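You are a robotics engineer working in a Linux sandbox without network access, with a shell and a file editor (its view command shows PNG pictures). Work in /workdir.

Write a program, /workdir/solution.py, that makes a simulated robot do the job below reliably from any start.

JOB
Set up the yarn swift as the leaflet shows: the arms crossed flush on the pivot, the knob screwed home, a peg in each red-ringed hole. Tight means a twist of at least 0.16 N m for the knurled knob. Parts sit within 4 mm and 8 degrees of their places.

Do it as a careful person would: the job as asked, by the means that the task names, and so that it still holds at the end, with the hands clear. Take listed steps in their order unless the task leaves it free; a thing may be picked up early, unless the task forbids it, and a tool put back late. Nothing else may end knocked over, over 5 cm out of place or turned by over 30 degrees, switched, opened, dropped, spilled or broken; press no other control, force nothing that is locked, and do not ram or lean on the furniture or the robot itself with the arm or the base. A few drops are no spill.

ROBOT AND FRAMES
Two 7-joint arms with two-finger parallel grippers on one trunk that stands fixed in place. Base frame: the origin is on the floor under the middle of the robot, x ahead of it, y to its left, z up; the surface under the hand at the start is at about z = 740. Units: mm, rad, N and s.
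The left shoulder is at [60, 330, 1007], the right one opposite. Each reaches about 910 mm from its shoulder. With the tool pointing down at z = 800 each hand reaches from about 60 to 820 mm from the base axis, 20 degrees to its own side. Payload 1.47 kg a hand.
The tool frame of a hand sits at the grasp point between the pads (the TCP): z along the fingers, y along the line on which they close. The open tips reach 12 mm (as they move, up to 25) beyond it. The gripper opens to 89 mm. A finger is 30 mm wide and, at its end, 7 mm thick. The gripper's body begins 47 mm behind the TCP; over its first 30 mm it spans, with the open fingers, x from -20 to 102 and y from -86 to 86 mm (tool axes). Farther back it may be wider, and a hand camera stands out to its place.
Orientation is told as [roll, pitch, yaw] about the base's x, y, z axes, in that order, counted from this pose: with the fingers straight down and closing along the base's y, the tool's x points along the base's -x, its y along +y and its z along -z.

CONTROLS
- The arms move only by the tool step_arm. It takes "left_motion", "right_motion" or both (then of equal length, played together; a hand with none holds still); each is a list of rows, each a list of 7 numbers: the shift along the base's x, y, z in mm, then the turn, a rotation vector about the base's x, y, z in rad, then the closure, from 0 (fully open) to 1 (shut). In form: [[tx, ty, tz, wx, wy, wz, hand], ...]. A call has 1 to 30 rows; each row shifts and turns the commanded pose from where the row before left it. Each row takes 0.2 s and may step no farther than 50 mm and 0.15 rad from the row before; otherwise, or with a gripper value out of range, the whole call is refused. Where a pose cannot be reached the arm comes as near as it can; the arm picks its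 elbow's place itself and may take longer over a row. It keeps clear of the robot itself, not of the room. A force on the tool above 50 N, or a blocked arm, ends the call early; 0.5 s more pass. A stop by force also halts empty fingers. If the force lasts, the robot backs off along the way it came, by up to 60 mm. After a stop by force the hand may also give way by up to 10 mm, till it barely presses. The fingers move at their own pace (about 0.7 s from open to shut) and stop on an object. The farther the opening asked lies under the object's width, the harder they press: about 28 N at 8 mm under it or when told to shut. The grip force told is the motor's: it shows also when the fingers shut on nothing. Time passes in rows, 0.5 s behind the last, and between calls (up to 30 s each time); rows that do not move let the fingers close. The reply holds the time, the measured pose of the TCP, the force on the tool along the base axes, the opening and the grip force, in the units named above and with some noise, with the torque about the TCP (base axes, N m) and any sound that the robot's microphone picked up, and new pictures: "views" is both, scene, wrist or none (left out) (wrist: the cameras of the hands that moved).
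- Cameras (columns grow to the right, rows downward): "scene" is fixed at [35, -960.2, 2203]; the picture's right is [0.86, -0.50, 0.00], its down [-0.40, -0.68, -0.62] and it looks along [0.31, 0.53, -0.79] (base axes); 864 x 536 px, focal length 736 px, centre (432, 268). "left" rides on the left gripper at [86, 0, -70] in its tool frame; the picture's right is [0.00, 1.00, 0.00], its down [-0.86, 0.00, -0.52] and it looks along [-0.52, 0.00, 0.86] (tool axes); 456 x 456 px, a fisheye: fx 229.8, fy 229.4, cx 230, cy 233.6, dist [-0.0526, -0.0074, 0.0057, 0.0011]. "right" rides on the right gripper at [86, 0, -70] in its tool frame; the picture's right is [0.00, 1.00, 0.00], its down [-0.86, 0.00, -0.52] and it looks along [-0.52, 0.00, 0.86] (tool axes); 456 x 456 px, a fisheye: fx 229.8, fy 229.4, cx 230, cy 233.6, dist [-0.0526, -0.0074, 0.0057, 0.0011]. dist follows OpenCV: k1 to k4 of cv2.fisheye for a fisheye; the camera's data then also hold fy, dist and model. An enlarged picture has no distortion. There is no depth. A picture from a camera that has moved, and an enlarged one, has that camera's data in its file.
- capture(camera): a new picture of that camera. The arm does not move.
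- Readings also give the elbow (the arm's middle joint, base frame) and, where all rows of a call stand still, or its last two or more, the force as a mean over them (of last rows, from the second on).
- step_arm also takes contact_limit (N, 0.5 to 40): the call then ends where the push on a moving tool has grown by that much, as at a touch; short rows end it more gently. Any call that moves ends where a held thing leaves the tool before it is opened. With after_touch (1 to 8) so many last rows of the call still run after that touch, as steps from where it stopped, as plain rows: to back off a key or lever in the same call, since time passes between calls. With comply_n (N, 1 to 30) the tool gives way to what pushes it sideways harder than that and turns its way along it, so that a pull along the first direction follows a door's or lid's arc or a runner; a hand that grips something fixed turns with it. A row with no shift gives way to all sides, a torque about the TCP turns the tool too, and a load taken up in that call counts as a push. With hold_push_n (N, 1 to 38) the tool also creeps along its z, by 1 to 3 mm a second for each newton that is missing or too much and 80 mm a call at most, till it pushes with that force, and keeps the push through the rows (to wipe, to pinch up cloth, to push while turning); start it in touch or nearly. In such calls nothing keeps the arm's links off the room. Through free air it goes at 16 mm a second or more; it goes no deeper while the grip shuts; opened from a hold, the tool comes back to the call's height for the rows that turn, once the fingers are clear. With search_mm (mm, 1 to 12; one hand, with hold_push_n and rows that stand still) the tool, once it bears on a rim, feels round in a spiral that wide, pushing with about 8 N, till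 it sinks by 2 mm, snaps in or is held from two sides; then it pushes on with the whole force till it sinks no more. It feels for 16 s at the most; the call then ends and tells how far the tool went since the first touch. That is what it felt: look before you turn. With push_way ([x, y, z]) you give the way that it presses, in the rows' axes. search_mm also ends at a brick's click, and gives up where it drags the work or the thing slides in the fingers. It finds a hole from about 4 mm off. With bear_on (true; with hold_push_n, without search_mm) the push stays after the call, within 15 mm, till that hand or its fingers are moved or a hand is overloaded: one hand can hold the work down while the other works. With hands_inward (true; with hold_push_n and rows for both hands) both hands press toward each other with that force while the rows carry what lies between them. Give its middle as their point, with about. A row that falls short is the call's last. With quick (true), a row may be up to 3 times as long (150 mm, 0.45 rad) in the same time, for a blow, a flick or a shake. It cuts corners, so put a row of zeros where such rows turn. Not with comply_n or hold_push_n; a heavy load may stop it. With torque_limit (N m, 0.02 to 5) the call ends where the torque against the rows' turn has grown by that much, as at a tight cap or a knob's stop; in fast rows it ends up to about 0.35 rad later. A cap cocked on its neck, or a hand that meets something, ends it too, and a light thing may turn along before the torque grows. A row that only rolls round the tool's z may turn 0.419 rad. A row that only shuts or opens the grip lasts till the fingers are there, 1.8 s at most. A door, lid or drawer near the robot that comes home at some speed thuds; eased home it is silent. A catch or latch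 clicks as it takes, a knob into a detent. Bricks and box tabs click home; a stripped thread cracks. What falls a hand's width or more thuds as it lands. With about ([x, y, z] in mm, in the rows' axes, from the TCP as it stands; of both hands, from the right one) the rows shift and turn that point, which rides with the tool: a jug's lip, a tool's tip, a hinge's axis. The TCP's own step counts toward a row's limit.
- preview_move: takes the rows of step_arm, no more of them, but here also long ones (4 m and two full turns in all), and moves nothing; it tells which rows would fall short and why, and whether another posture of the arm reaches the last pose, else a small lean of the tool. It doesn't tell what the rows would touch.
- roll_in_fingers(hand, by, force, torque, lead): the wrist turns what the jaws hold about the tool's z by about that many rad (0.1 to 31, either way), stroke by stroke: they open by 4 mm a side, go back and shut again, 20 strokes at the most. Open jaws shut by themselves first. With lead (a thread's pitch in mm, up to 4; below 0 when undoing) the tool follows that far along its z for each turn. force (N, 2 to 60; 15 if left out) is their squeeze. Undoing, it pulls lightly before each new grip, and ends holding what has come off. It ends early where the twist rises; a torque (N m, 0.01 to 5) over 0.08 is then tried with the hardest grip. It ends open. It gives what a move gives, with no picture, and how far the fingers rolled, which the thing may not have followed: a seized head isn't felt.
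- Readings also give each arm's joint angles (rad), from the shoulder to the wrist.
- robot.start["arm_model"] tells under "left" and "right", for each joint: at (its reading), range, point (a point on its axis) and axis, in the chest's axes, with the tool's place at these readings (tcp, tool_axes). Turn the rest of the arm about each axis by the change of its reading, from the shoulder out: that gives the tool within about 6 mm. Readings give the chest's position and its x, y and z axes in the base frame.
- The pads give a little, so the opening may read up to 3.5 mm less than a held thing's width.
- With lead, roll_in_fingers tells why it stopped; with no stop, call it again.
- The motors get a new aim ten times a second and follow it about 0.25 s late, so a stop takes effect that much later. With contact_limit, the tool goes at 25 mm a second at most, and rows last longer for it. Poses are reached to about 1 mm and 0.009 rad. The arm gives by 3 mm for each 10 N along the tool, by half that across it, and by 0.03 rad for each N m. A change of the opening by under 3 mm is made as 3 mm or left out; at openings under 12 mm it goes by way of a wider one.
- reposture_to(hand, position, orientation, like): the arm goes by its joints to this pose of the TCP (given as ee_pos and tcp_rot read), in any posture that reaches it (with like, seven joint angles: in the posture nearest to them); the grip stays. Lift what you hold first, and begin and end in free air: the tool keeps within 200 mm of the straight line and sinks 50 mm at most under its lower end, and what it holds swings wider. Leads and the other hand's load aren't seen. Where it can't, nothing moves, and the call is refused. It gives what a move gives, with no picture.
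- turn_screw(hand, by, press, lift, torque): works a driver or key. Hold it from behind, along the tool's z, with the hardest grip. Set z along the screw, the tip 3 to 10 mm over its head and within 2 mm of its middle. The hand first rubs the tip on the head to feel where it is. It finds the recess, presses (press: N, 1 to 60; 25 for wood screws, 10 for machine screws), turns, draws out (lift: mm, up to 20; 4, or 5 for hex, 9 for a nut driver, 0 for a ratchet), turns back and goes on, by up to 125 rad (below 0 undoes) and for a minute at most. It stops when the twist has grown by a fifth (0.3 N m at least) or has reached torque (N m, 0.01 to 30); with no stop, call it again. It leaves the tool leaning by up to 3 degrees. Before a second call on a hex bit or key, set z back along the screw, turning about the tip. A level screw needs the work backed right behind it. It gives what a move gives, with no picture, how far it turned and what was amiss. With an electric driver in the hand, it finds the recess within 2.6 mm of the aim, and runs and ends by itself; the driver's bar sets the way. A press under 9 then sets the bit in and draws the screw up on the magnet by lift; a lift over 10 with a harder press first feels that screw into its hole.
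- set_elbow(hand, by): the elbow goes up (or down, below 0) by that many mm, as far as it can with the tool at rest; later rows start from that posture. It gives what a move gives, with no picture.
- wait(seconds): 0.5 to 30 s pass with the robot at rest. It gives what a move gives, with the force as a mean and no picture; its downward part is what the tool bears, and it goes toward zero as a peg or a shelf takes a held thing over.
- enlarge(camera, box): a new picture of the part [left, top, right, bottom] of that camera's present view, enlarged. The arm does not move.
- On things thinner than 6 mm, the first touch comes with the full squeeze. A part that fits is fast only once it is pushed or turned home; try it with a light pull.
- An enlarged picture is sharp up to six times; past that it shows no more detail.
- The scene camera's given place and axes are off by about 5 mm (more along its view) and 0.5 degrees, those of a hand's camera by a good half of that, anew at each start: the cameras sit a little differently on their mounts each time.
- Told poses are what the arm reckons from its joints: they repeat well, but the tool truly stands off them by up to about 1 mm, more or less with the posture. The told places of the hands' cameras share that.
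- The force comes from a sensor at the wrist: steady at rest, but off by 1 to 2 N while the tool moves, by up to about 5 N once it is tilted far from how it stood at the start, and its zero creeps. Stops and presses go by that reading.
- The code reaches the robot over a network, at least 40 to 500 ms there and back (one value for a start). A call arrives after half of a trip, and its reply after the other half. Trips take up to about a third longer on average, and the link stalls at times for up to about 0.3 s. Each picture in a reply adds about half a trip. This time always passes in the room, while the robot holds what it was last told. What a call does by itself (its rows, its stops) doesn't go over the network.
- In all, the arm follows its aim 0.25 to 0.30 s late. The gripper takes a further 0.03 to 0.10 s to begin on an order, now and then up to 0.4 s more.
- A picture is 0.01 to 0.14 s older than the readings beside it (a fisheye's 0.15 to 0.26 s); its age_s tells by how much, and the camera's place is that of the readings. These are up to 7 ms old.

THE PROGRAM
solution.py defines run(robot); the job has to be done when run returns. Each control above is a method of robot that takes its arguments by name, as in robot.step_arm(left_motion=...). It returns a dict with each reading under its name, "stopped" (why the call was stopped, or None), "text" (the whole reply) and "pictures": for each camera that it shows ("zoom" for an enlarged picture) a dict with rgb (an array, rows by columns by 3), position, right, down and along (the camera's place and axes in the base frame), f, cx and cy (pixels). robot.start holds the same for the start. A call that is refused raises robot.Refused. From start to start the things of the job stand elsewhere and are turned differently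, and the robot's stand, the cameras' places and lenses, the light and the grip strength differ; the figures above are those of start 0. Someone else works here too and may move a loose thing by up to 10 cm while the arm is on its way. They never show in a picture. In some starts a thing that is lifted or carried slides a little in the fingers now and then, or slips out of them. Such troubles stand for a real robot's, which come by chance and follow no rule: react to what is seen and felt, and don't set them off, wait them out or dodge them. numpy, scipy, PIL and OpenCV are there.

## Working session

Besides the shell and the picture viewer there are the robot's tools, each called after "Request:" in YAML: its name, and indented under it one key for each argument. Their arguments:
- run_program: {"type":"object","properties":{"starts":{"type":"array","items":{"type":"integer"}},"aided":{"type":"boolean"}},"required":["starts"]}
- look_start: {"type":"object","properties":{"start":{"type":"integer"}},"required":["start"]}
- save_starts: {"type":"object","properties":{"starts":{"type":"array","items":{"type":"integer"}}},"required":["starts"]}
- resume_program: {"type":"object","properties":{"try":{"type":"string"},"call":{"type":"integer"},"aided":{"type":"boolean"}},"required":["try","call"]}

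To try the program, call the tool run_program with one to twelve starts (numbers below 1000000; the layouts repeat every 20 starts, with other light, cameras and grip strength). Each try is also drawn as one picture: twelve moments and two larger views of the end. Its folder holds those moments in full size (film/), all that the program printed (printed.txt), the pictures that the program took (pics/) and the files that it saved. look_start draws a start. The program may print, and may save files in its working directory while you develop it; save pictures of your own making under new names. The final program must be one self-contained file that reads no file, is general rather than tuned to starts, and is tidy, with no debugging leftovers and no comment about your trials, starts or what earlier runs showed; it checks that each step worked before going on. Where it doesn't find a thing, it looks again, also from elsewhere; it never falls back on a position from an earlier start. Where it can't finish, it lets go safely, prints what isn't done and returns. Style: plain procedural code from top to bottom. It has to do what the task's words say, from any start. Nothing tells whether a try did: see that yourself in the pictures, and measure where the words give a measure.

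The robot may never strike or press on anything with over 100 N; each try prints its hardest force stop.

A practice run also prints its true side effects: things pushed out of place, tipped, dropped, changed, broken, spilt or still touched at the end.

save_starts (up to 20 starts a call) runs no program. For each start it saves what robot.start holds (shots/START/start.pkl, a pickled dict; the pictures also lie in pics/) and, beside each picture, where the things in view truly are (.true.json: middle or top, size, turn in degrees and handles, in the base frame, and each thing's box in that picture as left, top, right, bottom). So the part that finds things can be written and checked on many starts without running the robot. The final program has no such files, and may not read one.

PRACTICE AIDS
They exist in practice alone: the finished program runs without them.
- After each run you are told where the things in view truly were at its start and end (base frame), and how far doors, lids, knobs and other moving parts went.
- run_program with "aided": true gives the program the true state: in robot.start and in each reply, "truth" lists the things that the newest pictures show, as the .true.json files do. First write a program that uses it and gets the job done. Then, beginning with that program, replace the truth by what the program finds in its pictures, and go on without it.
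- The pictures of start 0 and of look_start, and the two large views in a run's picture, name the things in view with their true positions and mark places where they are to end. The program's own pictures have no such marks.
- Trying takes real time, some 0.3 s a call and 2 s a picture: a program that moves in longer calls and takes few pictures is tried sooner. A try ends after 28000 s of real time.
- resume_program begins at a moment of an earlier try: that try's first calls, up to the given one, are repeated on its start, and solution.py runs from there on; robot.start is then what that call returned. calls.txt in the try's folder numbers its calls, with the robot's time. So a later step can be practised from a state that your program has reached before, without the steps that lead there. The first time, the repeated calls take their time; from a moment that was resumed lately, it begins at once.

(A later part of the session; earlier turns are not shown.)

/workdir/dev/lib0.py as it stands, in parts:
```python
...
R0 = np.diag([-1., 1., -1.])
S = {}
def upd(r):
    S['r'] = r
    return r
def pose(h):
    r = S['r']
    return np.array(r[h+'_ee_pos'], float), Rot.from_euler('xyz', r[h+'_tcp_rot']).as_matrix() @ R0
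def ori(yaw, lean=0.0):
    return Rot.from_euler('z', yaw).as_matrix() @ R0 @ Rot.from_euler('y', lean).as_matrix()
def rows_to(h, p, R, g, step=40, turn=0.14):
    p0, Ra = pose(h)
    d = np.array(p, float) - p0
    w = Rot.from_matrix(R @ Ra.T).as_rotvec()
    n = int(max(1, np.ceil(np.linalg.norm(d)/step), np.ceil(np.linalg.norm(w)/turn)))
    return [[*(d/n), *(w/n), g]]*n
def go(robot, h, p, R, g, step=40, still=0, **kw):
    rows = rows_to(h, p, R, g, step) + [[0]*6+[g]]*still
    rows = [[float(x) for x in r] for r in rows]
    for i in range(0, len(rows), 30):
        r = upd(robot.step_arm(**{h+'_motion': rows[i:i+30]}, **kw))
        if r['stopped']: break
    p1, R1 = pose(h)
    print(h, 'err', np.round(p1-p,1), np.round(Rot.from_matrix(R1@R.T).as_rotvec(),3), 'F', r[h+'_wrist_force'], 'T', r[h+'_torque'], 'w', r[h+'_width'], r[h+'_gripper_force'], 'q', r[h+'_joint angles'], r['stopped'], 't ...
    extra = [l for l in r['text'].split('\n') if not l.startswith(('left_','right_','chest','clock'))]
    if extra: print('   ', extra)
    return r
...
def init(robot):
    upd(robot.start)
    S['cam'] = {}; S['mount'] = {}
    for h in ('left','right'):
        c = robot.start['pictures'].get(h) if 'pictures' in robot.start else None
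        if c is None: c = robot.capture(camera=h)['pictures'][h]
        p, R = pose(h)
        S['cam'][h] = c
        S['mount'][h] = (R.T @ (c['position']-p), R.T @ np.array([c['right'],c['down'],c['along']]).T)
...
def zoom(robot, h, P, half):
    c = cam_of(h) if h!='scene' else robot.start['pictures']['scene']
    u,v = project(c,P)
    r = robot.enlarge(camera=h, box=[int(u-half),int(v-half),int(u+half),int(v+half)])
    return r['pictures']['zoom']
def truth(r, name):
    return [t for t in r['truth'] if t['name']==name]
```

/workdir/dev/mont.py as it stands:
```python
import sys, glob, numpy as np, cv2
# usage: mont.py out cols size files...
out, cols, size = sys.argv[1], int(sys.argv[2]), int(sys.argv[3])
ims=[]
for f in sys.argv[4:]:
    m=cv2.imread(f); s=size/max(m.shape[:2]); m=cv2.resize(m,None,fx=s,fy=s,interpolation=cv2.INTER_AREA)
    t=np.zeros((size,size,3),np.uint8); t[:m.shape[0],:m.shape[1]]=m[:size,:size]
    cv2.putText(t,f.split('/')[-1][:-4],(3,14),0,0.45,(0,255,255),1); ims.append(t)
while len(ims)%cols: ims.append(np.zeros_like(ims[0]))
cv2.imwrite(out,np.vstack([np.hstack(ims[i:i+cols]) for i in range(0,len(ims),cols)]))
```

View /workdir/dev/m.png

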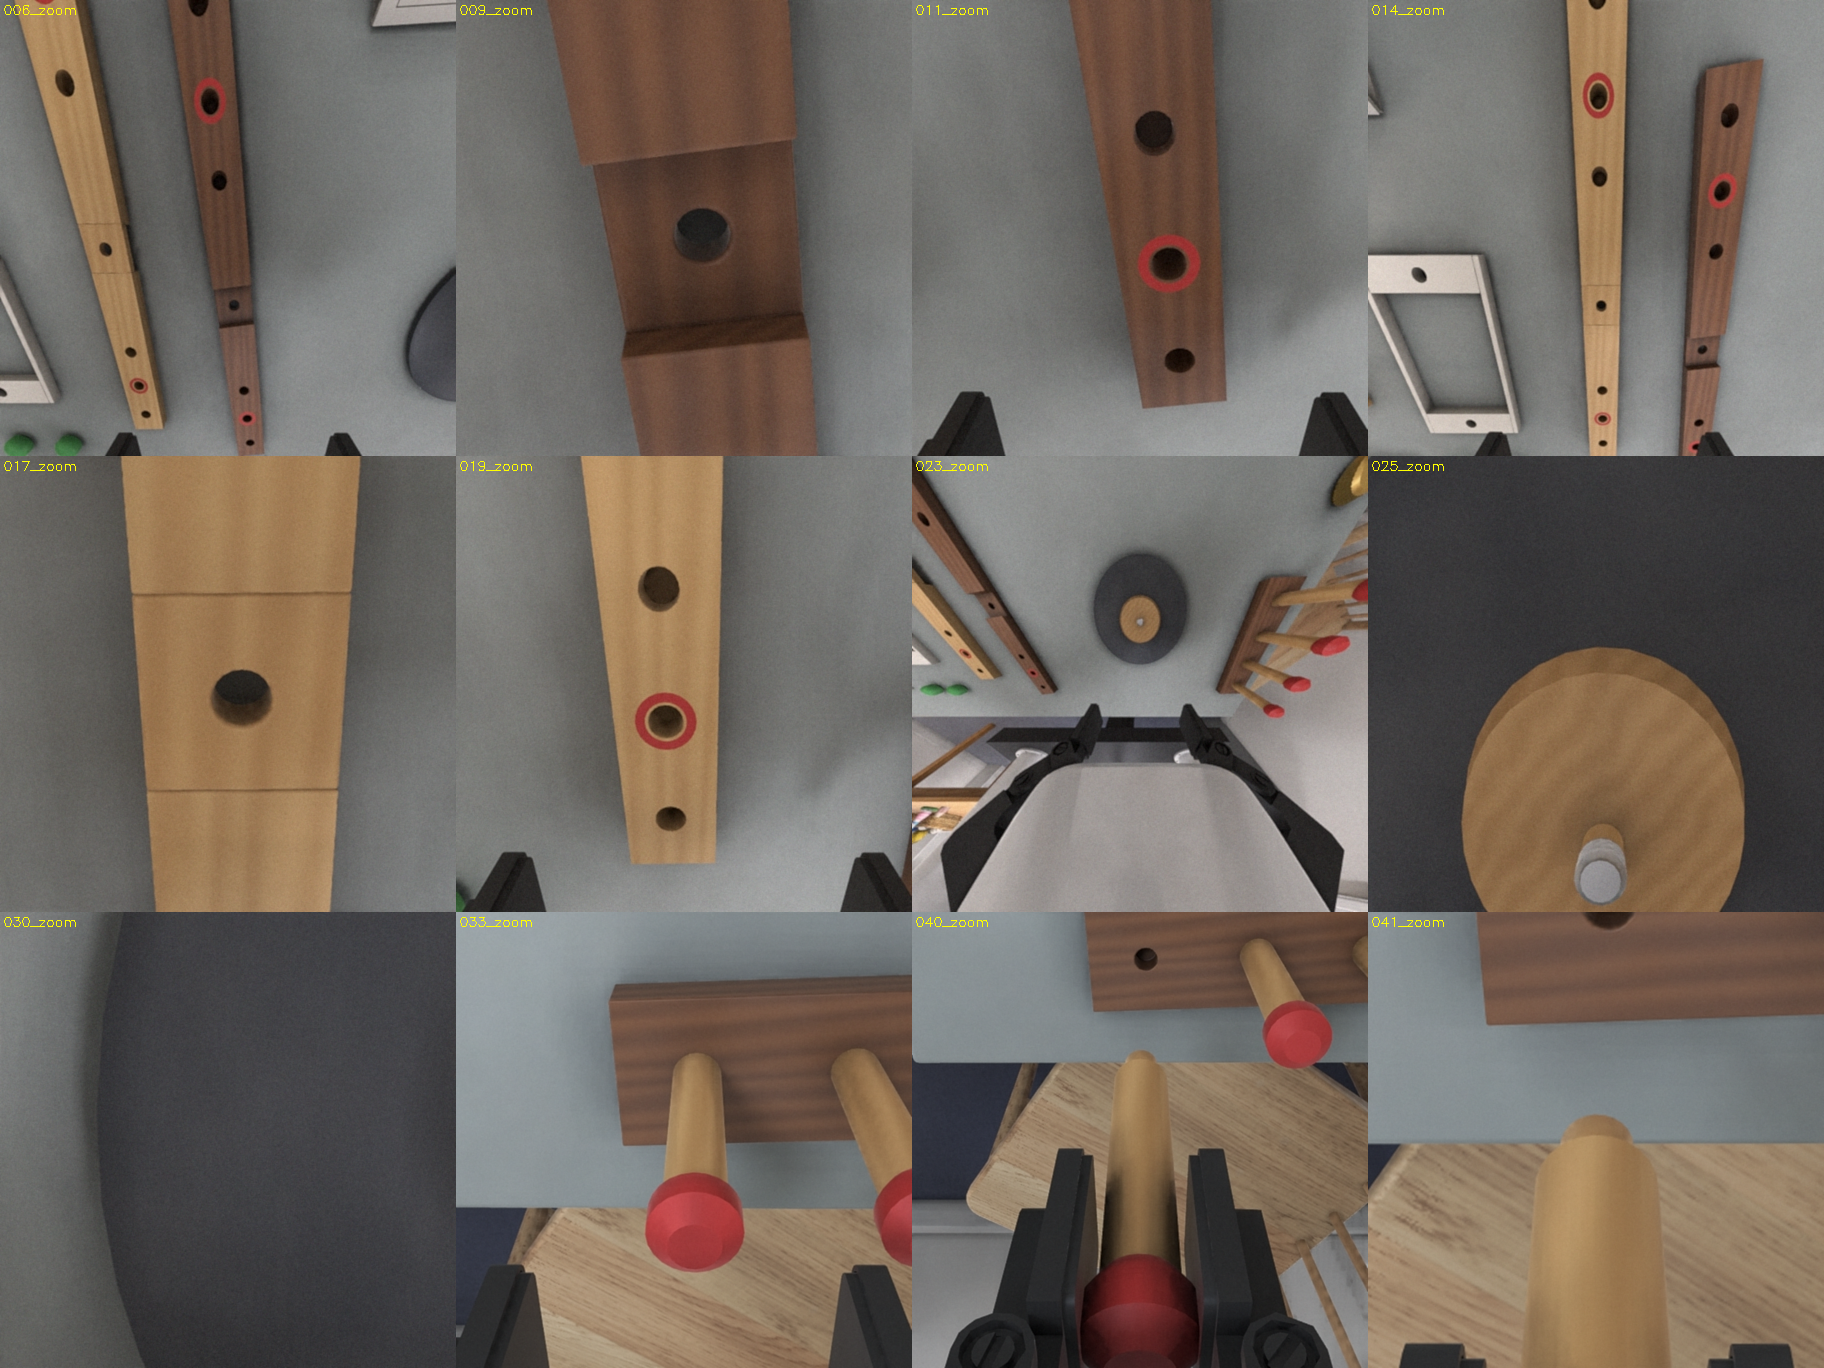

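```bash
cd /workdir
python3 - <<'EOF'
import re
s=open('dev/lib0.py').read()
s=s.replace("r = robot.enlarge(camera=h, box=[int(u-half),int(v-half),int(u+half),int(v+half)])","H,W=c['rgb'].shape[:2]\n    u=np.clip(u,half,W-half); v=np.clip(v,half,H-half)\n    r = robot.enlarge(camera=h, box=[int(u-half),int(v-half),int(u+half),int(v+half)])\n    S['z']=r")
s=s.replace("""if not l.startswith(('left_','right_','chest','clock'))]""","""if not l.startswith(('left_','right_','chest','clock')) and 'joints allow' not in l]""")
s=s.replace("'q', r[h+'_joint angles'], ","")
s+='''
def where(robot, name, cam='scene'):
    r = robot.capture(camera=cam)
    t = truth(r, name)
    print(name, [(x['centre'], x['yaw'], x['tilt'], x['foot_top_z']) for x in t])
    return t
def say(r, h):
    print('F', r[h+'_wrist_force'], 'T', r[h+'_torque'], r[h+'_ee_pos'], r[h+'_tcp_rot'], r[h+'_width'], r['clock'], [l for l in r['text'].split('\\n') if not l.startswith(('left_','right_','chest','clock'))])
'''
open('dev/lib0.py','w').write(s)
EOF
cat > dev/e2.py <<'EOF'
def run(robot):
    init(robot)
    T = robot.start
    b = np.array(truth(T,'swift base')[0]['centre'])
    k = np.array(truth(T,'knurled knob')[0]['centre'])
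    pg = np.array(truth(T,'yarn peg')[0]['centre'])
    go(robot,'right',[400,-450,1000],ori(-1.5),0)
    go(robot,'left',[450,100,1000],ori(1.5),0)
    go(robot,'left',[b[0],b[1]+60,900],ori(np.pi/2),0)
    b = np.array(where(robot,'swift base','left')[0]['centre'])
    go(robot,'left',[b[0],b[1]+80,800],ori(np.pi/2,-0.6),0)
    b = np.array(where(robot,'swift base','left')[0]['centre'])
    go(robot,'left',[b[0],b[1]+80,800],ori(np.pi/2,-0.6),0, views='wrist')
    go(robot,'left',[b[0],b[1]+80,900],ori(np.pi/2,0),0)
    go(robot,'left',[b[0],b[1]+80,900],ori(np.pi*0.99,0),0)
    go(robot,'left',[b[0],b[1]+80,900],ori(np.pi*1.5,0),0)
    b = np.array(where(robot,'swift base','left')[0]['centre'])
    go(robot,'left',[b[0],b[1]+20,820],ori(np.pi*1.5,0.0),0)
    zoom(robot,'left',[b[0],b[1],800],45)
    go(robot,'left',[b[0],b[1]+20,900],ori(np.pi*1.5,0.0),0)
    go(robot,'left',[b[0],b[1]+120,900],ori(np.pi*1.5,0.0),0)
    go(robot,'left',[b[0],b[1]+120,900],ori(np.pi*1.0,0.0),0)
    go(robot,'left',[b[0],b[1]+120,900],ori(np.pi*0.5,0.0),0)
    go(robot,'left',[b[0],b[1]+20,810],ori(np.pi*0.5,0.5),0)
    zoom(robot,'left',[b[0],b[1],800],40)
    zoom(robot,'left',[b[0],b[1],780],90)
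    go(robot,'left',[b[0],b[1]+120,950],ori(np.pi*0.5,0.0),0)
    go(robot,'left',[400,50,950],ori(np.pi*0.5,0.0),0)
    # right: peg
    go(robot,'right',[pg[0],pg[1],900],ori(-np.pi/2),0.4)
    pg = np.array(sorted(where(robot,'yarn peg','right'),key=lambda t:t['centre'][0])[0]['centre'])
    go(robot,'right',[pg[0],pg[1],900],ori(-np.pi/2),0.4)
    go(robot,'right',[pg[0],pg[1],838],ori(-np.pi/2),0.4, step=20)
    go(robot,'right',[pg[0],pg[1],838],ori(-np.pi/2),1,still=3)
    go(robot,'right',[pg[0],pg[1],950],ori(-np.pi/2),1,still=3)
    go(robot,'right',[400,-220,950],ori(-np.pi/2),1)
    go(robot,'left',[400,-130,900],ori(np.pi/2,0.6),0,views='wrist')
    zoom(robot,'left',[400,-220,910],75)
    zoom(robot,'left',[400,-220,875],38)
    go(robot,'left',[400,50,950],ori(np.pi*0.5,0.0),0)
    go(robot,'right',[pg[0],pg[1],950],ori(-np.pi/2),1)
    go(robot,'right',[pg[0],pg[1],860],ori(-np.pi/2),1)
    go(robot,'right',[pg[0],pg[1],830],ori(-np.pi/2),1,step=3,contact_limit=5)
    go(robot,'right',pose('right')[0],ori(-np.pi/2),0.4,still=3)
    go(robot,'right',[pg[0],pg[1],950],ori(-np.pi/2),0.4)
    go(robot,'right',[k[0],k[1],950],ori(-np.pi*.75),0.2)
    go(robot,'right',[k[0],k[1],800],ori(-np.pi*.75),0.2)
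    k = np.array(where(robot,'knurled knob','right')[0]['centre'])
    go(robot,'right',[k[0],k[1],800],ori(-np.pi*.75),0.2)
    zoom(robot,'right',[k[0],k[1],752],45)
    go(robot,'right',[k[0],k[1],762],ori(-np.pi*.75),0.2,step=10)
    go(robot,'right',[k[0],k[1],762],ori(-np.pi*.75),1,still=3,views='wrist')
    zoom(robot,'right',[k[0],k[1],752],55)
    go(robot,'right',[k[0],k[1],950],ori(-np.pi*.75),1,still=3)
    go(robot,'right',[400,-220,1000],ori(-np.pi/2),1)
    go(robot,'right',[400,-200,950],ori(-np.pi/2,-0.7),1)
    go(robot,'left',[400,-100,900],ori(np.pi/2,0.6),0,views='wrist')
    zoom(robot,'left',[400,-200,950],38)
EOF
cat dev/lib0.py dev/e2.py > solution.py
```

```text
(no output)
```

Request:
run_program:
  starts: [9]
  aided: true

```text
start 9: the program ran to its end; ended at 75 s after 51 calls; force stops 0; side effects: swift knob is still touched; picture: runs/004_start9/film.png
truly, at the start (base frame, mm): swift base middle [541.0, -70.0, 781.0], turned -153.0 degrees; dark swift arm middle [480.0, 116.0, 749.0], turned -5.0 degrees; pale swift arm middle [644.0, 290.0, 749.0], turned 1.0 degrees; yarn peg middle [429.0, -281.0, 800.0], turned -81.0 degrees; yarn peg middle [480.0, -273.0, 800.0], turned -81.0 degrees; yarn peg middle [532.0, -265.0, 800.0], turned -81.0 degrees; yarn peg middle [583.0, -258.0, 800.0], turned -81.0 degrees; knurled knob middle [348.0, -174.0, 751.0], turned 86.0 degrees; peg holder middle [506.0, -269.0, 750.0], turned -81.0 degrees; knob nut middle [358.0, 388.0, 752.0], turned -90.0 degrees; basket hoop middle [518.0, 430.0, 747.0], turned 0.0 degrees; knob nut middle [358.0, 450.0, 752.0], turned -90.0 degrees
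truly, at the end (base frame, mm): swift base middle [541.0, -70.0, 781.0], turned -153.0 degrees; dark swift arm middle [480.0, 116.0, 749.0], turned -5.0 degrees; pale swift arm middle [644.0, 290.0, 749.0], turned 1.0 degrees; yarn peg middle [428.0, -281.0, 800.0], turned -81.0 degrees; yarn peg middle [480.0, -273.0, 800.0], turned -82.0 degrees; yarn peg middle [531.0, -266.0, 800.0], turned -81.0 degrees; yarn peg middle [583.0, -258.0, 800.0], turned -81.0 degrees; knurled knob middle [402.0, -222.0, 954.0], turned 134.0 degrees; peg holder middle [506.0, -269.0, 750.0], turned -81.0 degrees; leaflet middle [818.0, -88.0, 873.0], turned -89.0 degrees
 None t 48.0
left err [-12.3 -25.1  -5.2] [ 0.056  0.041 -0.02 ] F [0.1, 0.6, 0.5] T [-0.08, 0.0, 0.0] w 88.9 0.2 None t 50.5
right err [ 0.4 -1.3  0. ] [ 0.002  0.002 -0.   ] F [0.4, 0.0, -0.4] T [-0.01, 0.05, 0.0] w 21.3 19.9 None t 51.5
right err [-0.7  1.2  0.1] [-0.003 -0.003  0.002] F [0.0, 0.2, -0.2] T [-0.02, 0.0, 0.01] w 21.3 20.4 None t 52.8
right err [0.3 1.1 8. ] [-0.003 -0.003  0.002] F [0.0, 0.0, 0.6] T [-0.05, 0.0, 0.0] w 21.3 19.9 stopped in row 10 (right hand): the force on the tool changed by as much as was asked; the commanded pose now lies on the row's line, as far along as the tool got t 55.6
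    ["stopped in row 10 (right hand): the force on the tool changed by as much as was asked; the commanded pose now lies on the row's line, as far along as the tool got"]
right err [ 0.1 -0.1  0. ] [0.003 0.003 0.002] F [0.4, 0.0, 0.2] T [-0.01, 0.06, 0.0] w 52.8 0.1 None t 57.1
right err [ 0.1 -0.8 -0.3] [-0.    -0.001 -0.007] F [0.2, 0.1, 0.1] T [-0.02, 0.02, 0.0] w 52.8 0.0 None t 58.4
right err [-0.1  0.2  0.2] [-0.001 -0.001  0.003] F [0.1, -0.1, 0.2] T [0.02, 0.02, 0.0] w 70.7 0.0 None t 60.2
right err [ 0.4  0.4 -0.2] [ 0.001  0.005 -0.004] F [0.5, 0.2, -0.2] T [-0.03, 0.07, 0.0] w 70.7 0.1 None t 61.7
knurled knob [([348.0, -174.0, 751.0], 86.0, 0, [740.0, 763.0])]
right err [ 0.4  0.1 -0.5] [0.003 0.003 0.005] F [0.3, 0.1, 0.2] T [-0.03, 0.05, 0.0] w 70.7 0.0 None t 62.9
right err [-0.8  0.3  0.1] [-0.001 -0.004 -0.004] F [0.2, 0.3, 0.1] T [-0.04, 0.03, 0.01] w 70.7 0.0 None t 64.6
right err [0.  0.9 2.7] [ 0.001 -0.001  0.009] F [-4.3, 0.2, 9.8] T [-0.03, 0.09, -0.02] w 33.5 20.3 None t 66.0
right err [-0.1 -1.6 -2.5] [-0.002  0.002  0.   ] F [0.0, 0.3, -1.3] T [-0.04, 0.0, 0.0] w 33.5 20.2 None t 68.7
right err [ 0.4 -0.1  0.6] [ 0.003  0.002 -0.007] F [0.0, 0.3, -1.2] T [-0.05, -0.01, 0.0] w 33.5 20.1 None t 70.5
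right err [ 4.4 -6.6 20.3] [ 0.255 -0.01   0.01 ] F [-1.8, -18.1, 22.7] T [3.74, 0.26, 0.49] w 33.5 19.4 None t 72.4
    ['right hand out of reach, approached as far as the arm can: row 6 (row 6: the arm would meet the other arm; short by 9.0 mm and 0.122 rad)']
left err [-28.3  63.5 -45.3] [0.085 0.108 0.046] F [0.3, 2.5, -4.2] T [-0.29, 0.06, 0.09] w 88.9 0.0 stopped in row 6 (left hand): the arm was blocked (hand on the other arm); the commanded pose is now the measured one t 74.4
    ['stops so far: 1', 'stopped in row 6 (left hand): the arm was blocked (hand on the other arm); the commanded pose is now the measured one']
```

```bash
cd /workdir && cut -c1-200 runs/004_start9/printed.txt | head -34; python3 dev/mont.py dev/m.png 4 456 $(ls runs/004_start9/pics/*zoom.png)
```

```text
right err [ 0.1  0.5 -0.4] [-0.     0.004 -0.002] F [-0.1, 0.0, -0.1] T [0.0, -0.01, -0.01] w 88.9 0.0 None t 2.9
left err [0.  0.3 0.2] [0.    0.002 0.003] F [-0.4, -0.3, -0.1] T [0.03, -0.06, 0.0] w 88.9 0.1 None t 5.8
left err [ 0.5 -0.7  1.1] [-0.004  0.002 -0.007] F [-0.4, -0.2, -0.1] T [0.02, -0.06, 0.0] w 88.9 0.0 None t 8.2
swift base [([541.0, -70.0, 781.0], -153.0, 0, [740.0, 822.0])]
left err [-0.5  0.6 -0.8] [ 0.002 -0.009  0.001] F [-0.5, -0.5, 0.9] T [-0.02, -0.05, -0.04] w 88.9 0.1 None t 10.9
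swift base [([541.0, -70.0, 781.0], -153.0, 0, [740.0, 822.0])]
left err [ 0.6 -0.4 -0.3] [ 0.     0.002 -0.   ] F [-0.8, -0.2, 0.9] T [-0.05, -0.1, -0.07] w 88.9 0.0 None t 12.1
left err [-0.5  1.   0.2] [-0.    -0.002 -0.002] F [-0.9, 0.0, 0.2] T [-0.01, -0.12, 0.0] w 88.9 0.0 None t 13.8
left err [-0.3 -0.9  0.7] [-0.002 -0.001  0.004] F [0.0, -0.2, 0.2] T [0.03, 0.01, -0.01] w 88.9 0.0 None t 16.9
left err [-1.2  0.  -1. ] [-0.005 -0.004 -0.001] F [-0.7, 0.1, -0.2] T [0.01, -0.09, 0.0] w 88.9 0.2 None t 20.0
swift base [([541.0, -70.0, 781.0], -153.0, 0, [740.0, 822.0])]
left err [1.3 0.1 0.3] [ 0.002 -0.    -0.002] F [-0.3, -0.2, 0.0] T [0.03, -0.05, 0.0] w 88.9 0.0 None t 21.6
left err [-0.5  0.1  0.1] [ 0.     0.    -0.003] F [-0.2, -0.2, 0.5] T [0.04, -0.04, 0.0] w 88.9 0.1 None t 23.0
left err [-0.1  0.1 -0.3] [-0.     0.002  0.002] F [0.2, 0.2, -0.1] T [-0.03, 0.03, 0.0] w 88.9 0.0 None t 24.3
left err [ 0.2 -0.4  0.4] [ 0.002 -0.002  0.002] F [-0.5, 0.0, 0.0] T [-0.01, -0.1, 0.0] w 88.9 0.1 None t 27.5
left err [ 0.3 -0.2 -0.1] [ 0.002 -0.001  0.   ] F [-0.2, 0.0, 0.3] T [0.0, -0.03, -0.01] w 88.9 0.1 None t 30.6
left err [0.  0.4 0.3] [ 0.001  0.004 -0.   ] F [-0.3, 0.0, -0.8] T [-0.06, -0.03, 0.01] w 88.9 0.0 None t 32.3
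left err [-0.6 -0.7 -0.9] [ 0.    -0.002  0.002] F [-0.3, -0.2, 0.1] T [0.03, -0.04, 0.0] w 88.9 0.0 None t 35.2
left err [0.6 1.3 0.4] [ 0.     0.    -0.006] F [-0.2, -0.1, -0.2] T [0.02, -0.02, 0.0] w 88.9 0.1 None t 37.5
right err [-0.4  0.2 -0.7] [-0.004  0.005  0.004] F [0.0, 0.7, -0.3] T [-0.1, 0.0, 0.0] w 52.8 0.0 None t 39.2
yarn peg [([429.0, -281.0, 800.0], -81.0, 0, [747.0, 853.0]), ([480.0, -273.0, 800.0], -81.0, 0, [747.0, 853.0]), ([532.0, -265.0, 800.0], -81.0, 0, [747.0, 853.0]), ([583.0, -258.0, 800.0], -81.0, 0,
right err [0.4 0.2 0.6] [ 0.007 -0.005 -0.004] F [0.0, 0.0, 0.1] T [-0.01, 0.0, 0.01] w 52.8 0.1 None t 40.3
right err [-0.2 -0.6 -0.2] [-0.     0.002  0.002] F [-0.2, 0.0, 0.1] T [-0.01, -0.03, 0.01] w 52.8 0.1 None t 41.8
right err [0.7 0.3 0.1] [0.    0.    0.004] F [0.1, 0.2, 0.1] T [-0.03, 0.0, 0.0] w 21.3 20.1 None t 43.3
right err [-0.6 -0.5 -0.4] [-0.002 -0.004 -0.005] F [0.0, 0.2, -0.4] T [-0.02, 0.01, 0.0] w 21.3 19.9 None t 45.2
right err [0.  1.2 0.3] [0.    0.    0.002] F [0.0, 0.3, 0.1] T [-0.04, 0.01, 0.01] w 21.3 20.0 None t 46.4
left err [12.7 25.   5.2] [-0.06  -0.02   0.042] F [-8.3, 44.8, 13.0] T [-6.46, -0.91, -0.76] w 88.9 0.1 None t 48.0
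left err [-12.3 -25.1  -5.2] [ 0.056  0.041 -0.02 ] F [0.1, 0.6, 0.5] T [-0.08, 0.0, 0.0] w 88.9 0.2 None t 50.5
right err [ 0.4 -1.3  0. ] [ 0.002  0.002 -0.   ] F [0.4, 0.0, -0.4] T [-0.01, 0.05, 0.0] w 21.3 19.9 None t 51.5
right err [-0.7  1.2  0.1] [-0.003 -0.003  0.002] F [0.0, 0.2, -0.2] T [-0.02, 0.0, 0.01] w 21.3 20.4 None t 52.8
right err [0.3 1.1 8. ] [-0.003 -0.003  0.002] F [0.0, 0.0, 0.6] T [-0.05, 0.0, 0.0] w 21.3 19.9 stopped in row 10 (right hand): the force on the tool changed by as much as was asked; the commanded po
    ["stopped in row 10 (right hand): the force on the tool changed by as much as was asked; the commanded pose now lies on the row's line, as far along as the tool got"]
right err [ 0.1 -0.1  0. ] [0.003 0.003 0.002] F [0.4, 0.0, 0.2] T [-0.01, 0.06, 0.0] w 52.8 0.1 None t 57.1
right err [ 0.1 -0.8 -0.3] [-0.    -0.001 -0.007] F [0.2, 0.1, 0.1] T [-0.02, 0.02, 0.0] w 52.8 0.0 None t 58.4
```

View /workdir/dev/m.png

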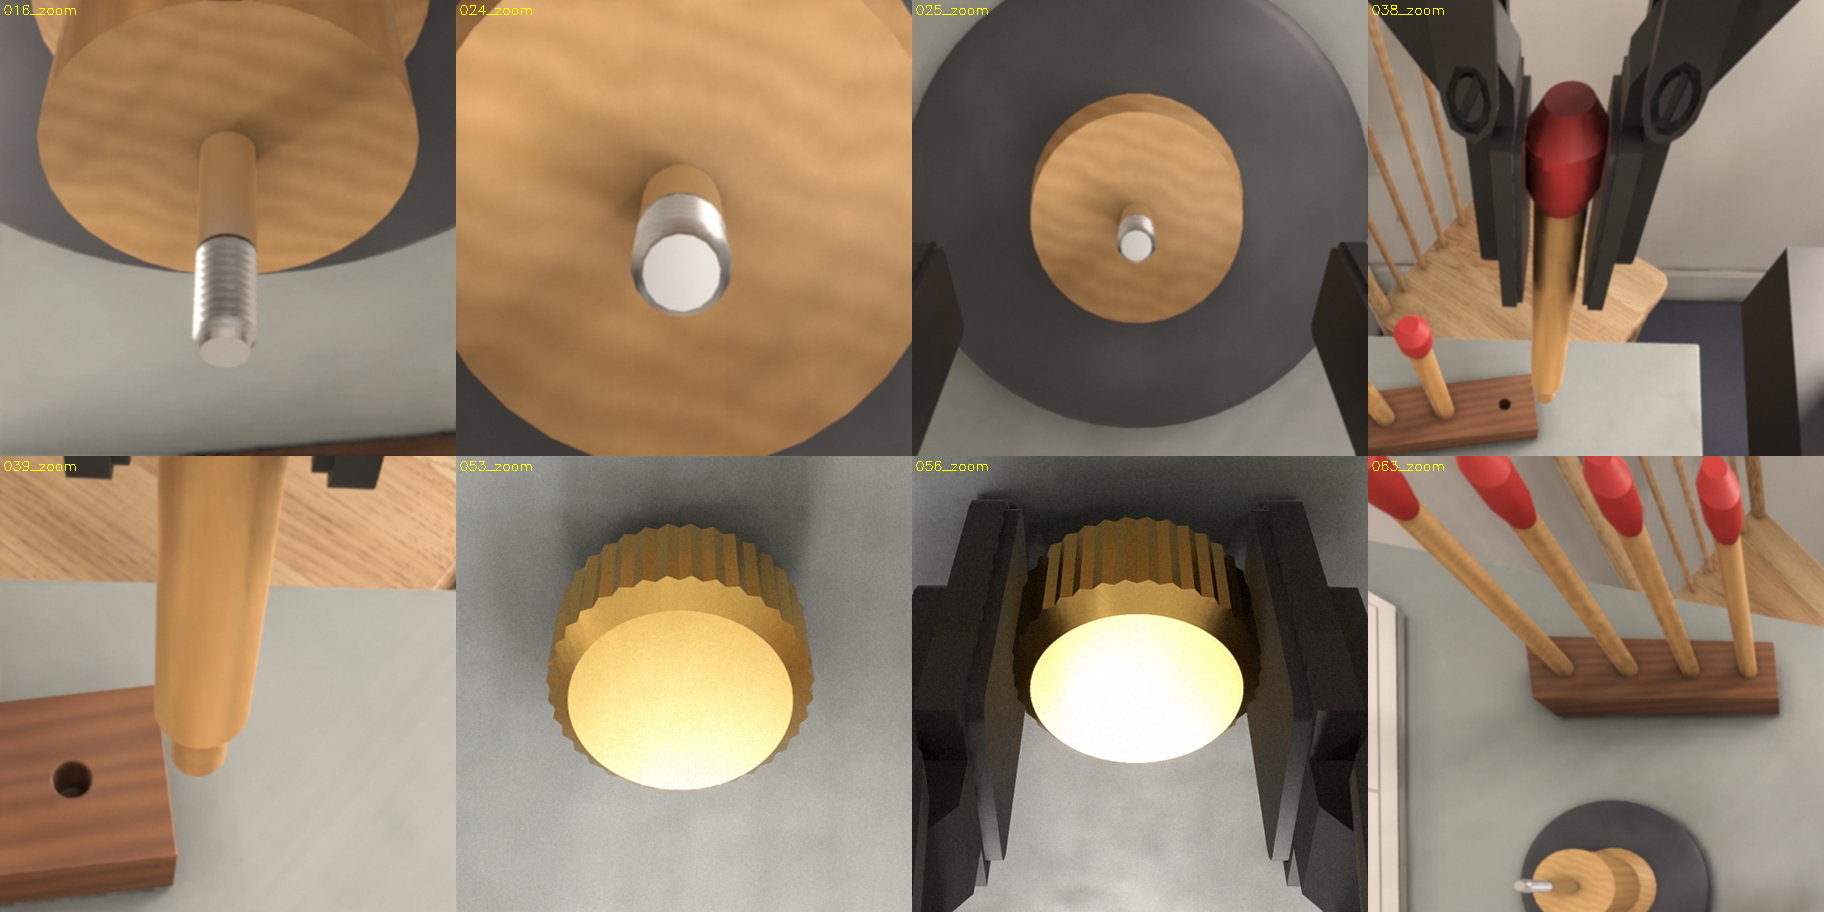

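```bash
cd /workdir
python3 - <<'EOF'
s=open('/workdir/dev/lib0.py').read()
s=s.replace("""    p0, Ra = pose(h)
    d =""","""    p0, Ra = S['cmd'][h]
    d =""")
s=s.replace("""    p1, R1 = pose(h)
    print(h""","""    p1, R1 = pose(h)
    S['cmd'][h] = (p1, R1) if r['stopped'] or 'hold_push_n' in kw else (np.array(p,float), R)
    print(h""")
s=s.replace("S['cam'] = {};","S['cmd']={h:pose(h) for h in ('left','right')}; S['cam'] = {};")
s=s.replace("r['stopped'], 't'","'t'")
open('/workdir/dev/lib0.py','w').write(s)
EOF
cat > dev/e3.py <<'EOF'
def get(robot,name,cam):
    t = where(robot,name,cam)[0]
    return np.array(t['centre']), np.radians(t['yaw'])
def near(a, ref, per):
    return a + per*np.round((ref-a)/per)
def run(robot):
    init(robot)
    T = robot.start
    b = np.array(truth(T,'swift base')[0]['centre'])
    go(robot,'right',[300,-550,1000],ori(-1.5),0)
    go(robot,'left',[450,150,1000],ori(1.5),0)
    go(robot,'left',[450,150,1000],ori(3.0),0)
    print(robot.preview_move(left_motion=[[300,0,-200,0,0,0,0],[100,0,0,0,0,0,0]]))
    h='left'
    for name,yaw2 in (('dark swift arm',np.pi-0.75),('pale swift arm',None)):
        go(robot,h,[450,200,950],ori(3.0),0.3)
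        c,a = get(robot,name,h)
        a = near(a,np.pi,np.pi)
        u = -np.array([np.cos(a),np.sin(a),0])
        p = c-40*u
        go(robot,h,[p[0],p[1],800],ori(a),0.35)
        c,a = get(robot,name,h)
        a = near(a,np.pi,np.pi)
        u = -np.array([np.cos(a),np.sin(a),0])
        p = c-40*u
        go(robot,h,[p[0],p[1],767],ori(a),0.35,step=10)
        go(robot,h,[p[0],p[1],767],ori(a),1,still=3)
        zoom(robot,h,c,70)
        go(robot,h,[p[0],p[1],860],ori(a),1,step=20,still=3)
        where(robot,name,h)
        zoom(robot,h,c+[0,0,93],70)
        if yaw2 is None:
            _,ad = get(robot,'dark swift arm','scene')
            yaw2 = near(ad+np.pi/2,np.pi+0.8,np.pi)
        u = -np.array([np.cos(yaw2),np.sin(yaw2),0])
        p = b-40*u
        go(robot,h,[p[0],p[1],870],ori(yaw2),1)
        b,_ = get(robot,'swift base',h)
        where(robot,name,h)
        p = b-40*u
        go(robot,h,[p[0],p[1],852],ori(yaw2),1,still=2)
        zoom(robot,h,[b[0],b[1],820],70)
        for z in (845,840,835,830,825,820,815):
            r=go(robot,h,[p[0],p[1],z],ori(yaw2),1,step=2.5,contact_limit=3,still=0)
            if r['stopped']: break
        else:
            r=go(robot,h,[p[0],p[1],800],ori(yaw2),1,step=2.5,contact_limit=3,still=0)
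        where(robot,name,h)
        zoom(robot,h,[b[0],b[1],810],70)
        p,R=S['cmd'][h]
        go(robot,h,p,R,0.4,still=3)
        go(robot,h,p+[0,0,80],R,0.4)
        where(robot,name,h); where(robot,'swift base',h)
        zoom(robot,h,[b[0],b[1],810],50)
    go(robot,'left',[400,400,1000],ori(3.0),0)
    h='right'
    go(robot,h,[400,-250,950],ori(-2.8),0.3)
    k,_=get(robot,'knurled knob',h)
    go(robot,h,[k[0],k[1],820],ori(-2.8),0.3)
    k,_=get(robot,'knurled knob',h)
    go(robot,h,[k[0],k[1],769],ori(-2.8),0.3,step=15)
    go(robot,h,[k[0],k[1],769],ori(-2.8),1,still=3)
    go(robot,h,[k[0],k[1],880],ori(-2.8),1,still=3)
    go(robot,h,[b[0],b[1],880],ori(-2.8),1,still=3)
    b,_ = get(robot,'swift base',h)
    go(robot,h,[b[0],b[1],858],ori(-2.8),1,still=3)
    where(robot,'knurled knob',h)
    zoom(robot,h,[b[0],b[1],820],70)
    go(robot,h,[b[0],b[1],830],ori(-2.8),1,step=2,contact_limit=3)
    where(robot,'knurled knob',h)
    zoom(robot,h,[b[0],b[1],820],70)
    for i in range(3):
        r=upd(robot.roll_in_fingers(hand=h,by=6.28,force=15,lead=1.25))
        say(r,h)
        for n in ('knurled knob','swift base','dark swift arm'): where(robot,n,'scene')
EOF
cat dev/lib0.py dev/e3.py > solution.py
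```

```text
(no output)
```

Request:
run_program:
  starts: [9]
  aided: true

```text
start 9: the program ran to its end; ended at 163 s after 90 calls; force stops 0; side effects: none; picture: runs/005_start9/film.png
truly, at the start (base frame, mm): swift base middle [541.0, -70.0, 781.0], turned -153.0 degrees; dark swift arm middle [480.0, 116.0, 749.0], turned -5.0 degrees; pale swift arm middle [644.0, 290.0, 749.0], turned 1.0 degrees; yarn peg middle [429.0, -281.0, 800.0], turned -81.0 degrees; yarn peg middle [480.0, -273.0, 800.0], turned -81.0 degrees; yarn peg middle [532.0, -265.0, 800.0], turned -81.0 degrees; yarn peg middle [583.0, -258.0, 800.0], turned -81.0 degrees; knurled knob middle [348.0, -174.0, 751.0], turned 86.0 degrees; peg holder middle [506.0, -269.0, 750.0], turned -81.0 degrees; knob nut middle [358.0, 388.0, 752.0], turned -90.0 degrees; basket hoop middle [518.0, 430.0, 747.0], turned 0.0 degrees; knob nut middle [358.0, 450.0, 752.0], turned -90.0 degrees
truly, at the end (base frame, mm): swift base middle [541.0, -70.0, 781.0], turned -153.0 degrees; dark swift arm middle [541.0, -70.0, 799.0], turned -43.0 degrees; pale swift arm middle [541.0, -70.0, 799.0], turned 47.0 degrees; yarn peg middle [429.0, -281.0, 800.0], turned -81.0 degrees; yarn peg middle [480.0, -273.0, 800.0], turned -81.0 degrees; yarn peg middle [532.0, -265.0, 800.0], turned -81.0 degrees; yarn peg middle [583.0, -258.0, 800.0], turned -81.0 degrees; knurled knob middle [541.0, -70.0, 824.0], turned 87.0 degrees; peg holder middle [506.0, -269.0, 750.0], turned -81.0 degrees; leaflet middle [818.0, -88.0, 873.0], turned -89.0 degrees; basket hoop middle [518.0, 430.0, 747.0], turned 0.0 degrees; basket base middle [513.0, 635.0, 816.0], turned -90.0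 degrees
90.0, 808.0])]
swift base [([541.0, -70.0, 781.0], -153.0, 0, [740.0, 822.0])]
left err [0.1 0.8 0.1] [-0.003 -0.004 -0.   ] F [-0.2, 0.2, 0.0] T [-0.04, -0.04, 0.0] w 88.4 0.1 t 66.7
right err [-0.1 -0.7 -0.6] [0.    0.    0.003] F [0.0, 0.1, 0.1] T [-0.01, -0.01, 0.0] w 61.9 0.1 t 70.1
knurled knob [([348.0, -174.0, 751.0], 86.0, 0, [740.0, 763.0])]
right err [ 0.   0.2 -0.2] [0.    0.    0.003] F [-0.2, 0.3, 0.1] T [-0.04, -0.04, 0.01] w 61.9 0.0 t 72.7
knurled knob [([348.0, -174.0, 751.0], 86.0, 0, [740.0, 763.0])]
right err [ 0.1  0.5 -0.4] [0.    0.    0.004] F [0.1, 0.3, 0.2] T [-0.04, 0.02, 0.0] w 61.9 0.1 t 74.4
right err [-0.2  0.4 -0.4] [0.    0.    0.002] F [0.0, 0.4, -0.1] T [-0.04, 0.01, 0.0] w 34.1 20.1 t 76.3
right err [-0.4  0.2 -0.8] [0.    0.    0.002] F [0.2, -0.2, -1.2] T [0.02, 0.03, 0.0] w 34.1 19.8 t 78.2
right err [ 0.   0.4 -0.6] [0.    0.    0.002] F [0.1, 0.0, -1.1] T [-0.01, 0.01, 0.0] w 34.1 19.8 t 80.7
swift base [([541.0, -70.0, 781.0], -153.0, 0, [740.0, 822.0])]
right err [ 0.4  0.2 -0.4] [0.    0.    0.002] F [0.3, 0.3, -1.0] T [-0.05, 0.05, 0.0] w 34.1 20.2 t 82.3
knurled knob [([541.0, -70.0, 840.0], 86.0, 0, [829.0, 852.0])]
right err [ 0.5  0.  14.8] [0.    0.    0.002] F [0.2, -0.1, 0.4] T [-0.03, 0.02, 0.0] w 34.1 19.9 t 85.1
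    ["stopped in row 8 (right hand): the force on the tool changed by as much as was asked; the commanded pose now lies on the row's line, as far along as the tool got"]
knurled knob [([541.0, -70.0, 828.0], 86.0, 0, [816.0, 839.0])]
F [0.0, 0.0, -0.2] T [-0.01, 0.0, 0.0] [541.0, -70.1, 843.6] [0.004, 0.0, 0.349] 51.2 104.5 ['fingers rolled: 6.283', 'strokes: 3']
knurled knob [([541.0, -70.0, 826.0], 86.0, 0, [815.0, 838.0])]
swift base [([541.0, -70.0, 781.0], -153.0, 0, [740.0, 822.0])]
dark swift arm [([541.0, -70.0, 799.0], -43.0, 0, [790.0, 808.0])]
F [0.3, -0.1, -0.1] T [0.01, 0.04, 0.0] [541.2, -70.0, 842.7] [0.0, 0.0, 0.347] 51.2 133.6 ['fingers rolled: 6.283', 'strokes: 3']
knurled knob [([541.0, -70.0, 825.0], 86.0, 0, [814.0, 837.0])]
swift base [([541.0, -70.0, 781.0], -153.0, 0, [740.0, 822.0])]
dark swift arm [([541.0, -70.0, 799.0], -43.0, 0, [790.0, 808.0])]
F [0.2, 0.2, 0.0] T [-0.04, 0.03, 0.0] [542.2, -69.9, 841.6] [0.0, 0.0, 0.351] 51.2 162.7 ['fingers rolled: 6.283', 'strokes: 3']
knurled knob [([541.0, -70.0, 824.0], 87.0, 0, [812.0, 835.0])]
swift base [([541.0, -70.0, 781.0], -153.0, 0, [740.0, 822.0])]
dark swift arm [([541.0, -70.0, 799.0], -43.0, 0, [790.0, 808.0])]
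```

```bash
cd /workdir && sed -n 4,62p runs/005_start9/printed.txt | cut -c1-330 | sed -e 's/the force on the tool changed.*//' ; python3 dev/mont.py dev/m.png 4 400 $(ls runs/005_start9/pics/*zoom.png)
```

```text
{'stopped': None, 'text': 'left hand would fall short: row 2 (row 2: the arm is stretched; short by 89.0 mm and 0.0 rad; no clear posture reaches the last pose from here)', 'left hand would fall short': 'row 2 (row 2: the arm is stretched; short by 89.0 mm and 0.0 rad; no clear posture reaches the last pose from here)', 'truth':
left err [-0.1  0.4  0.1] [-0.003  0.    -0.002] F [-0.5, 0.2, 0.3] T [-0.02, -0.08, 0.0] w 61.9 0.0 t 10.0
dark swift arm [([480.0, 116.0, 749.0], -5.0, 0, [740.0, 758.0])]
left err [-0.5 -0.4  0. ] [-0.002  0.002 -0.   ] F [-0.5, 0.0, 0.4] T [-0.02, -0.08, 0.0] w 58.0 0.2 t 11.9
dark swift arm [([480.0, 116.0, 749.0], -5.0, 0, [740.0, 758.0])]
left err [-0.6 -0.3  0. ] [-0.004  0.002 -0.   ] F [-0.2, 0.0, 0.2] T [0.0, -0.02, 0.01] w 58.0 0.0 t 13.7
left err [-0.6 -0.1  0.2] [-0.004  0.002  0.002] F [-0.1, 0.4, 0.6] T [-0.02, -0.04, 0.06] w 32.0 19.7 t 15.5
left err [-0.5  0.1  0.3] [-0.004  0.002 -0.   ] F [-0.1, 0.0, -1.3] T [-0.01, 0.02, 0.0] w 32.0 19.9 t 18.1
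dark swift arm [([480.0, 116.0, 842.0], -5.0, 0, [833.0, 851.0])]
left err [0.3 0.3 0.8] [ 0.     0.    -0.003] F [0.0, -0.4, -1.0] T [0.08, 0.01, -0.01] w 32.0 20.3 t 20.2
swift base [([541.0, -70.0, 781.0], -153.0, 0, [740.0, 822.0])]
dark swift arm [([541.0, -70.0, 852.0], -43.0, 0, [843.0, 861.0])]
left err [-0.4  0.2  0.2] [ 0.     0.    -0.001] F [-0.3, 0.0, -1.1] T [0.04, -0.01, -0.01] w 32.0 19.8 t 22.0
left err [-0.5  0.1  0.4] [ 0.001  0.001 -0.001] F [-0.1, -0.2, -0.9] T [0.06, 0.02, 0.0] w 32.0 19.8 t 23.5
left err [-0.2 -0.1  0.4] [ 0.     0.    -0.001] F [-0.1, 0.1, -1.4] T [0.02, 0.01, 0.0] w 32.0 19.9 t 24.6
left err [-0.1 -0.1  0.4] [ 0.001  0.001 -0.001] F [-0.3, -0.1, -0.9] T [0.05, -0.02, 0.01] w 32.0 19.5 t 25.7
left err [-0.6  0.   0.2] [ 0.001  0.001 -0.001] F [-0.2, -0.2, -0.9] T [0.05, -0.01, -0.01] w 32.0 19.8 t 26.8
left err [-0.5 -0.2  0.4] [ 0.     0.    -0.001] F [-0.2, -0.1, -0.9] T [0.06, 0.0, 0.0] w 32.0 19.6 t 27.9
left err [-0.4 -0.1  0.4] [ 0.     0.    -0.001] F [-0.3, -0.1, -0.9] T [0.05, -0.02, -0.01] w 32.0 19.8 t 29.0
left err [-0.4 -0.2  2.2] [-0.001  0.001 -0.001] F [-0.4, 0.1, 0.4] T [0.02, -0.01, 0.0] w 32.0 19.8 t 30.4
    ["stopped in row 2 (left hand): 
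dark swift arm [([541.0, -70.0, 799.0], -43.0, 0, [790.0, 808.0])]
left err [0. 0. 0.] [0. 0. 0.] F [-0.3, -0.2, -0.1] T [0.04, -0.05, 0.0] w 53.6 0.0 t 32.8
left err [-0.2  0.5 -1. ] [0. 0. 0.] F [-0.3, 0.1, -0.3] T [-0.02, -0.05, -0.01] w 53.6 0.0 t 33.9
dark swift arm [([541.0, -70.0, 799.0], -43.0, 0, [790.0, 808.0])]
swift base [([541.0, -70.0, 781.0], -153.0, 0, [740.0, 822.0])]
left err [-0.9  0.7  0. ] [-0.001 -0.005 -0.002] F [-0.4, 0.0, -0.3] T [0.02, -0.05, -0.01] w 62.4 0.0 t 36.7
pale swift arm [([644.0, 290.0, 749.0], 1.0, 0, [740.0, 758.0])]
left err [-0.3  0.5  0.3] [ 0.002  0.002 -0.004] F [-0.2, -0.1, -0.1] T [0.01, -0.02, -0.01] w 57.7 0.1 t 39.6
pale swift arm [([644.0, 290.0, 749.0], 1.0, 0, [740.0, 758.0])]
left err [-0.  -0.5  0.2] [ 0.002  0.004 -0.004] F [-0.3, -0.2, 0.0] T [0.03, -0.05, 0.0] w 57.7 0.0 t 41.3
left err [-0.   0.1  0.3] [-0.     0.002 -0.004] F [-0.1, -1.2, 1.6] T [-0.05, 0.01, -0.02] w 32.0 19.9 t 44.0
left err [ 0.1  0.2 -0.2] [ 0.002  0.004 -0.004] F [-0.4, -0.1, -1.4] T [0.02, -0.02, 0.01] w 32.0 20.1 t 46.5
pale swift arm [([644.0, 290.0, 841.0], 1.0, 0, [832.0, 851.0])]
dark swift arm [([541.0, -70.0, 799.0], -43.0, 0, [790.0, 808.0])]
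left err [ 0.6 -0.5  0. ] [ 0.001 -0.001  0.001] F [0.0, -0.1, -0.9] T [-0.02, 0.01, 0.0] w 32.0 20.4 t 49.9
swift base [([541.0, -70.0, 781.0], -153.0, 0, [740.0, 822.0])]
pale swift arm [([541.0, -70.0, 851.0], 47.0, 0, [842.0, 860.0])]
left err [-0.3  0.2 -0.3] [ 0.001 -0.001  0.   ] F [-0.2, -0.2, -1.1] T [-0.02, 0.0, 0.0] w 32.0 19.4 t 51.6
left err [-0.2 -0.2  0.3] [0. 0. 0.] F [-0.4, -0.1, -1.1] T [-0.01, -0.03, 0.0] w 32.0 20.0 t 53.1
left err [ 0.2 -0.3 -0.3] [ 0.002 -0.001  0.   ] F [-0.2, -0.4, -1.0] T [0.02, -0.01, 0.0] w 32.0 19.8 t 54.2
left err [ 0.1 -0.3 -0.1] [ 0.001 -0.001  0.   ] F [-0.2, 0.0, -1.4] T [-0.03, -0.01, -0.01] w 32.0 20.3 t 55.3
left err [ 0.2 -0.3 -0.5] [ 0.001 -0.001  0.   ] F [-0.2, -0.2, -1.1] T [-0.02, -0.01, 0.0] w 32.0 19.7 t 56.4
left err [ 0.4 -0.4  1.2] [ 0.001 -0.001  0.   ] F [-0.8, 0.3, 1.4] T [0.04, -0.04, 0.01] w 32.0 20.3 t 57.5
left err [ 0.2 -0.4  6.2] [ 0.001 -0.001 -0.002] F [-0.1, -0.5, 0.7] T [0.03, -0.03, -0.01] w 32.0 19.8 t 58.7
    ["stopped in row 2 (left hand): 
pale swift arm [([542.0, -70.0, 808.0], 47.0, 0, [798.0, 817.0])]
left err [0.1 0.  0.1] [0. 0. 0.] F [-0.3, -0.1, 0.1] T [0.01, -0.05, 0.0] w 53.6 0.1 t 61.2
left err [0.2 0.8 0.3] [-0.     0.     0.002] F [-0.2, -0.2, 0.3] T [0.03, -0.04, -0.01] w 53.6 0.0 t 62.5
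pale swift arm [([541.0, -70.0, 799.0], 47.0, 0, [790.0, 808.0])]
swift base [([541.0, -70.0, 781.0], -153.0, 0, [740.0, 822.0])]
left err [0.1 0.8 0.1] [-0.003 -0.004 -0.   ] F [-0.2, 0.2, 0.0] T [-0.04, -0.04, 0.0] w 88.4 0.1 t 66.7
right err [-0.1 -0.7 -0.6] [0.    0.    0.003] F [0.0, 0.1, 0.1] T [-0.01, -0.01, 0.0] w 61.9 0.1 t 70.1
knurled knob [([348.0, -174.0, 751.0], 86.0, 0, [740.0, 763.0])]
right err [ 0.   0.2 -0.2] [0.    0.    0.003] F [-0.2, 0.3, 0.1] T [-0.04, -0.04, 0.01] w 61.9 0.0 t 72.7
knurled knob [([348.0, -174.0, 751.0], 86.0, 0, [740.0, 763.0])]
right err [ 0.1  0.5 -0.4] [0.    0.    0.004] F [0.1, 0.3, 0.2] T [-0.04, 0.02, 0.0] w 61.9 0.1 t 74.4
right err [-0.2  0.4 -0.4] [0.    0.    0.002] F [0.0, 0.4, -0.1] T [-0.04, 0.01, 0.0] w 34.1 20.1 t 76.3
right err [-0.4  0.2 -0.8] [0.    0.    0.002] F [0.2, -0.2, -1.2] T [0.02, 0.03, 0.0] w 34.1 19.8 t 78.2
```

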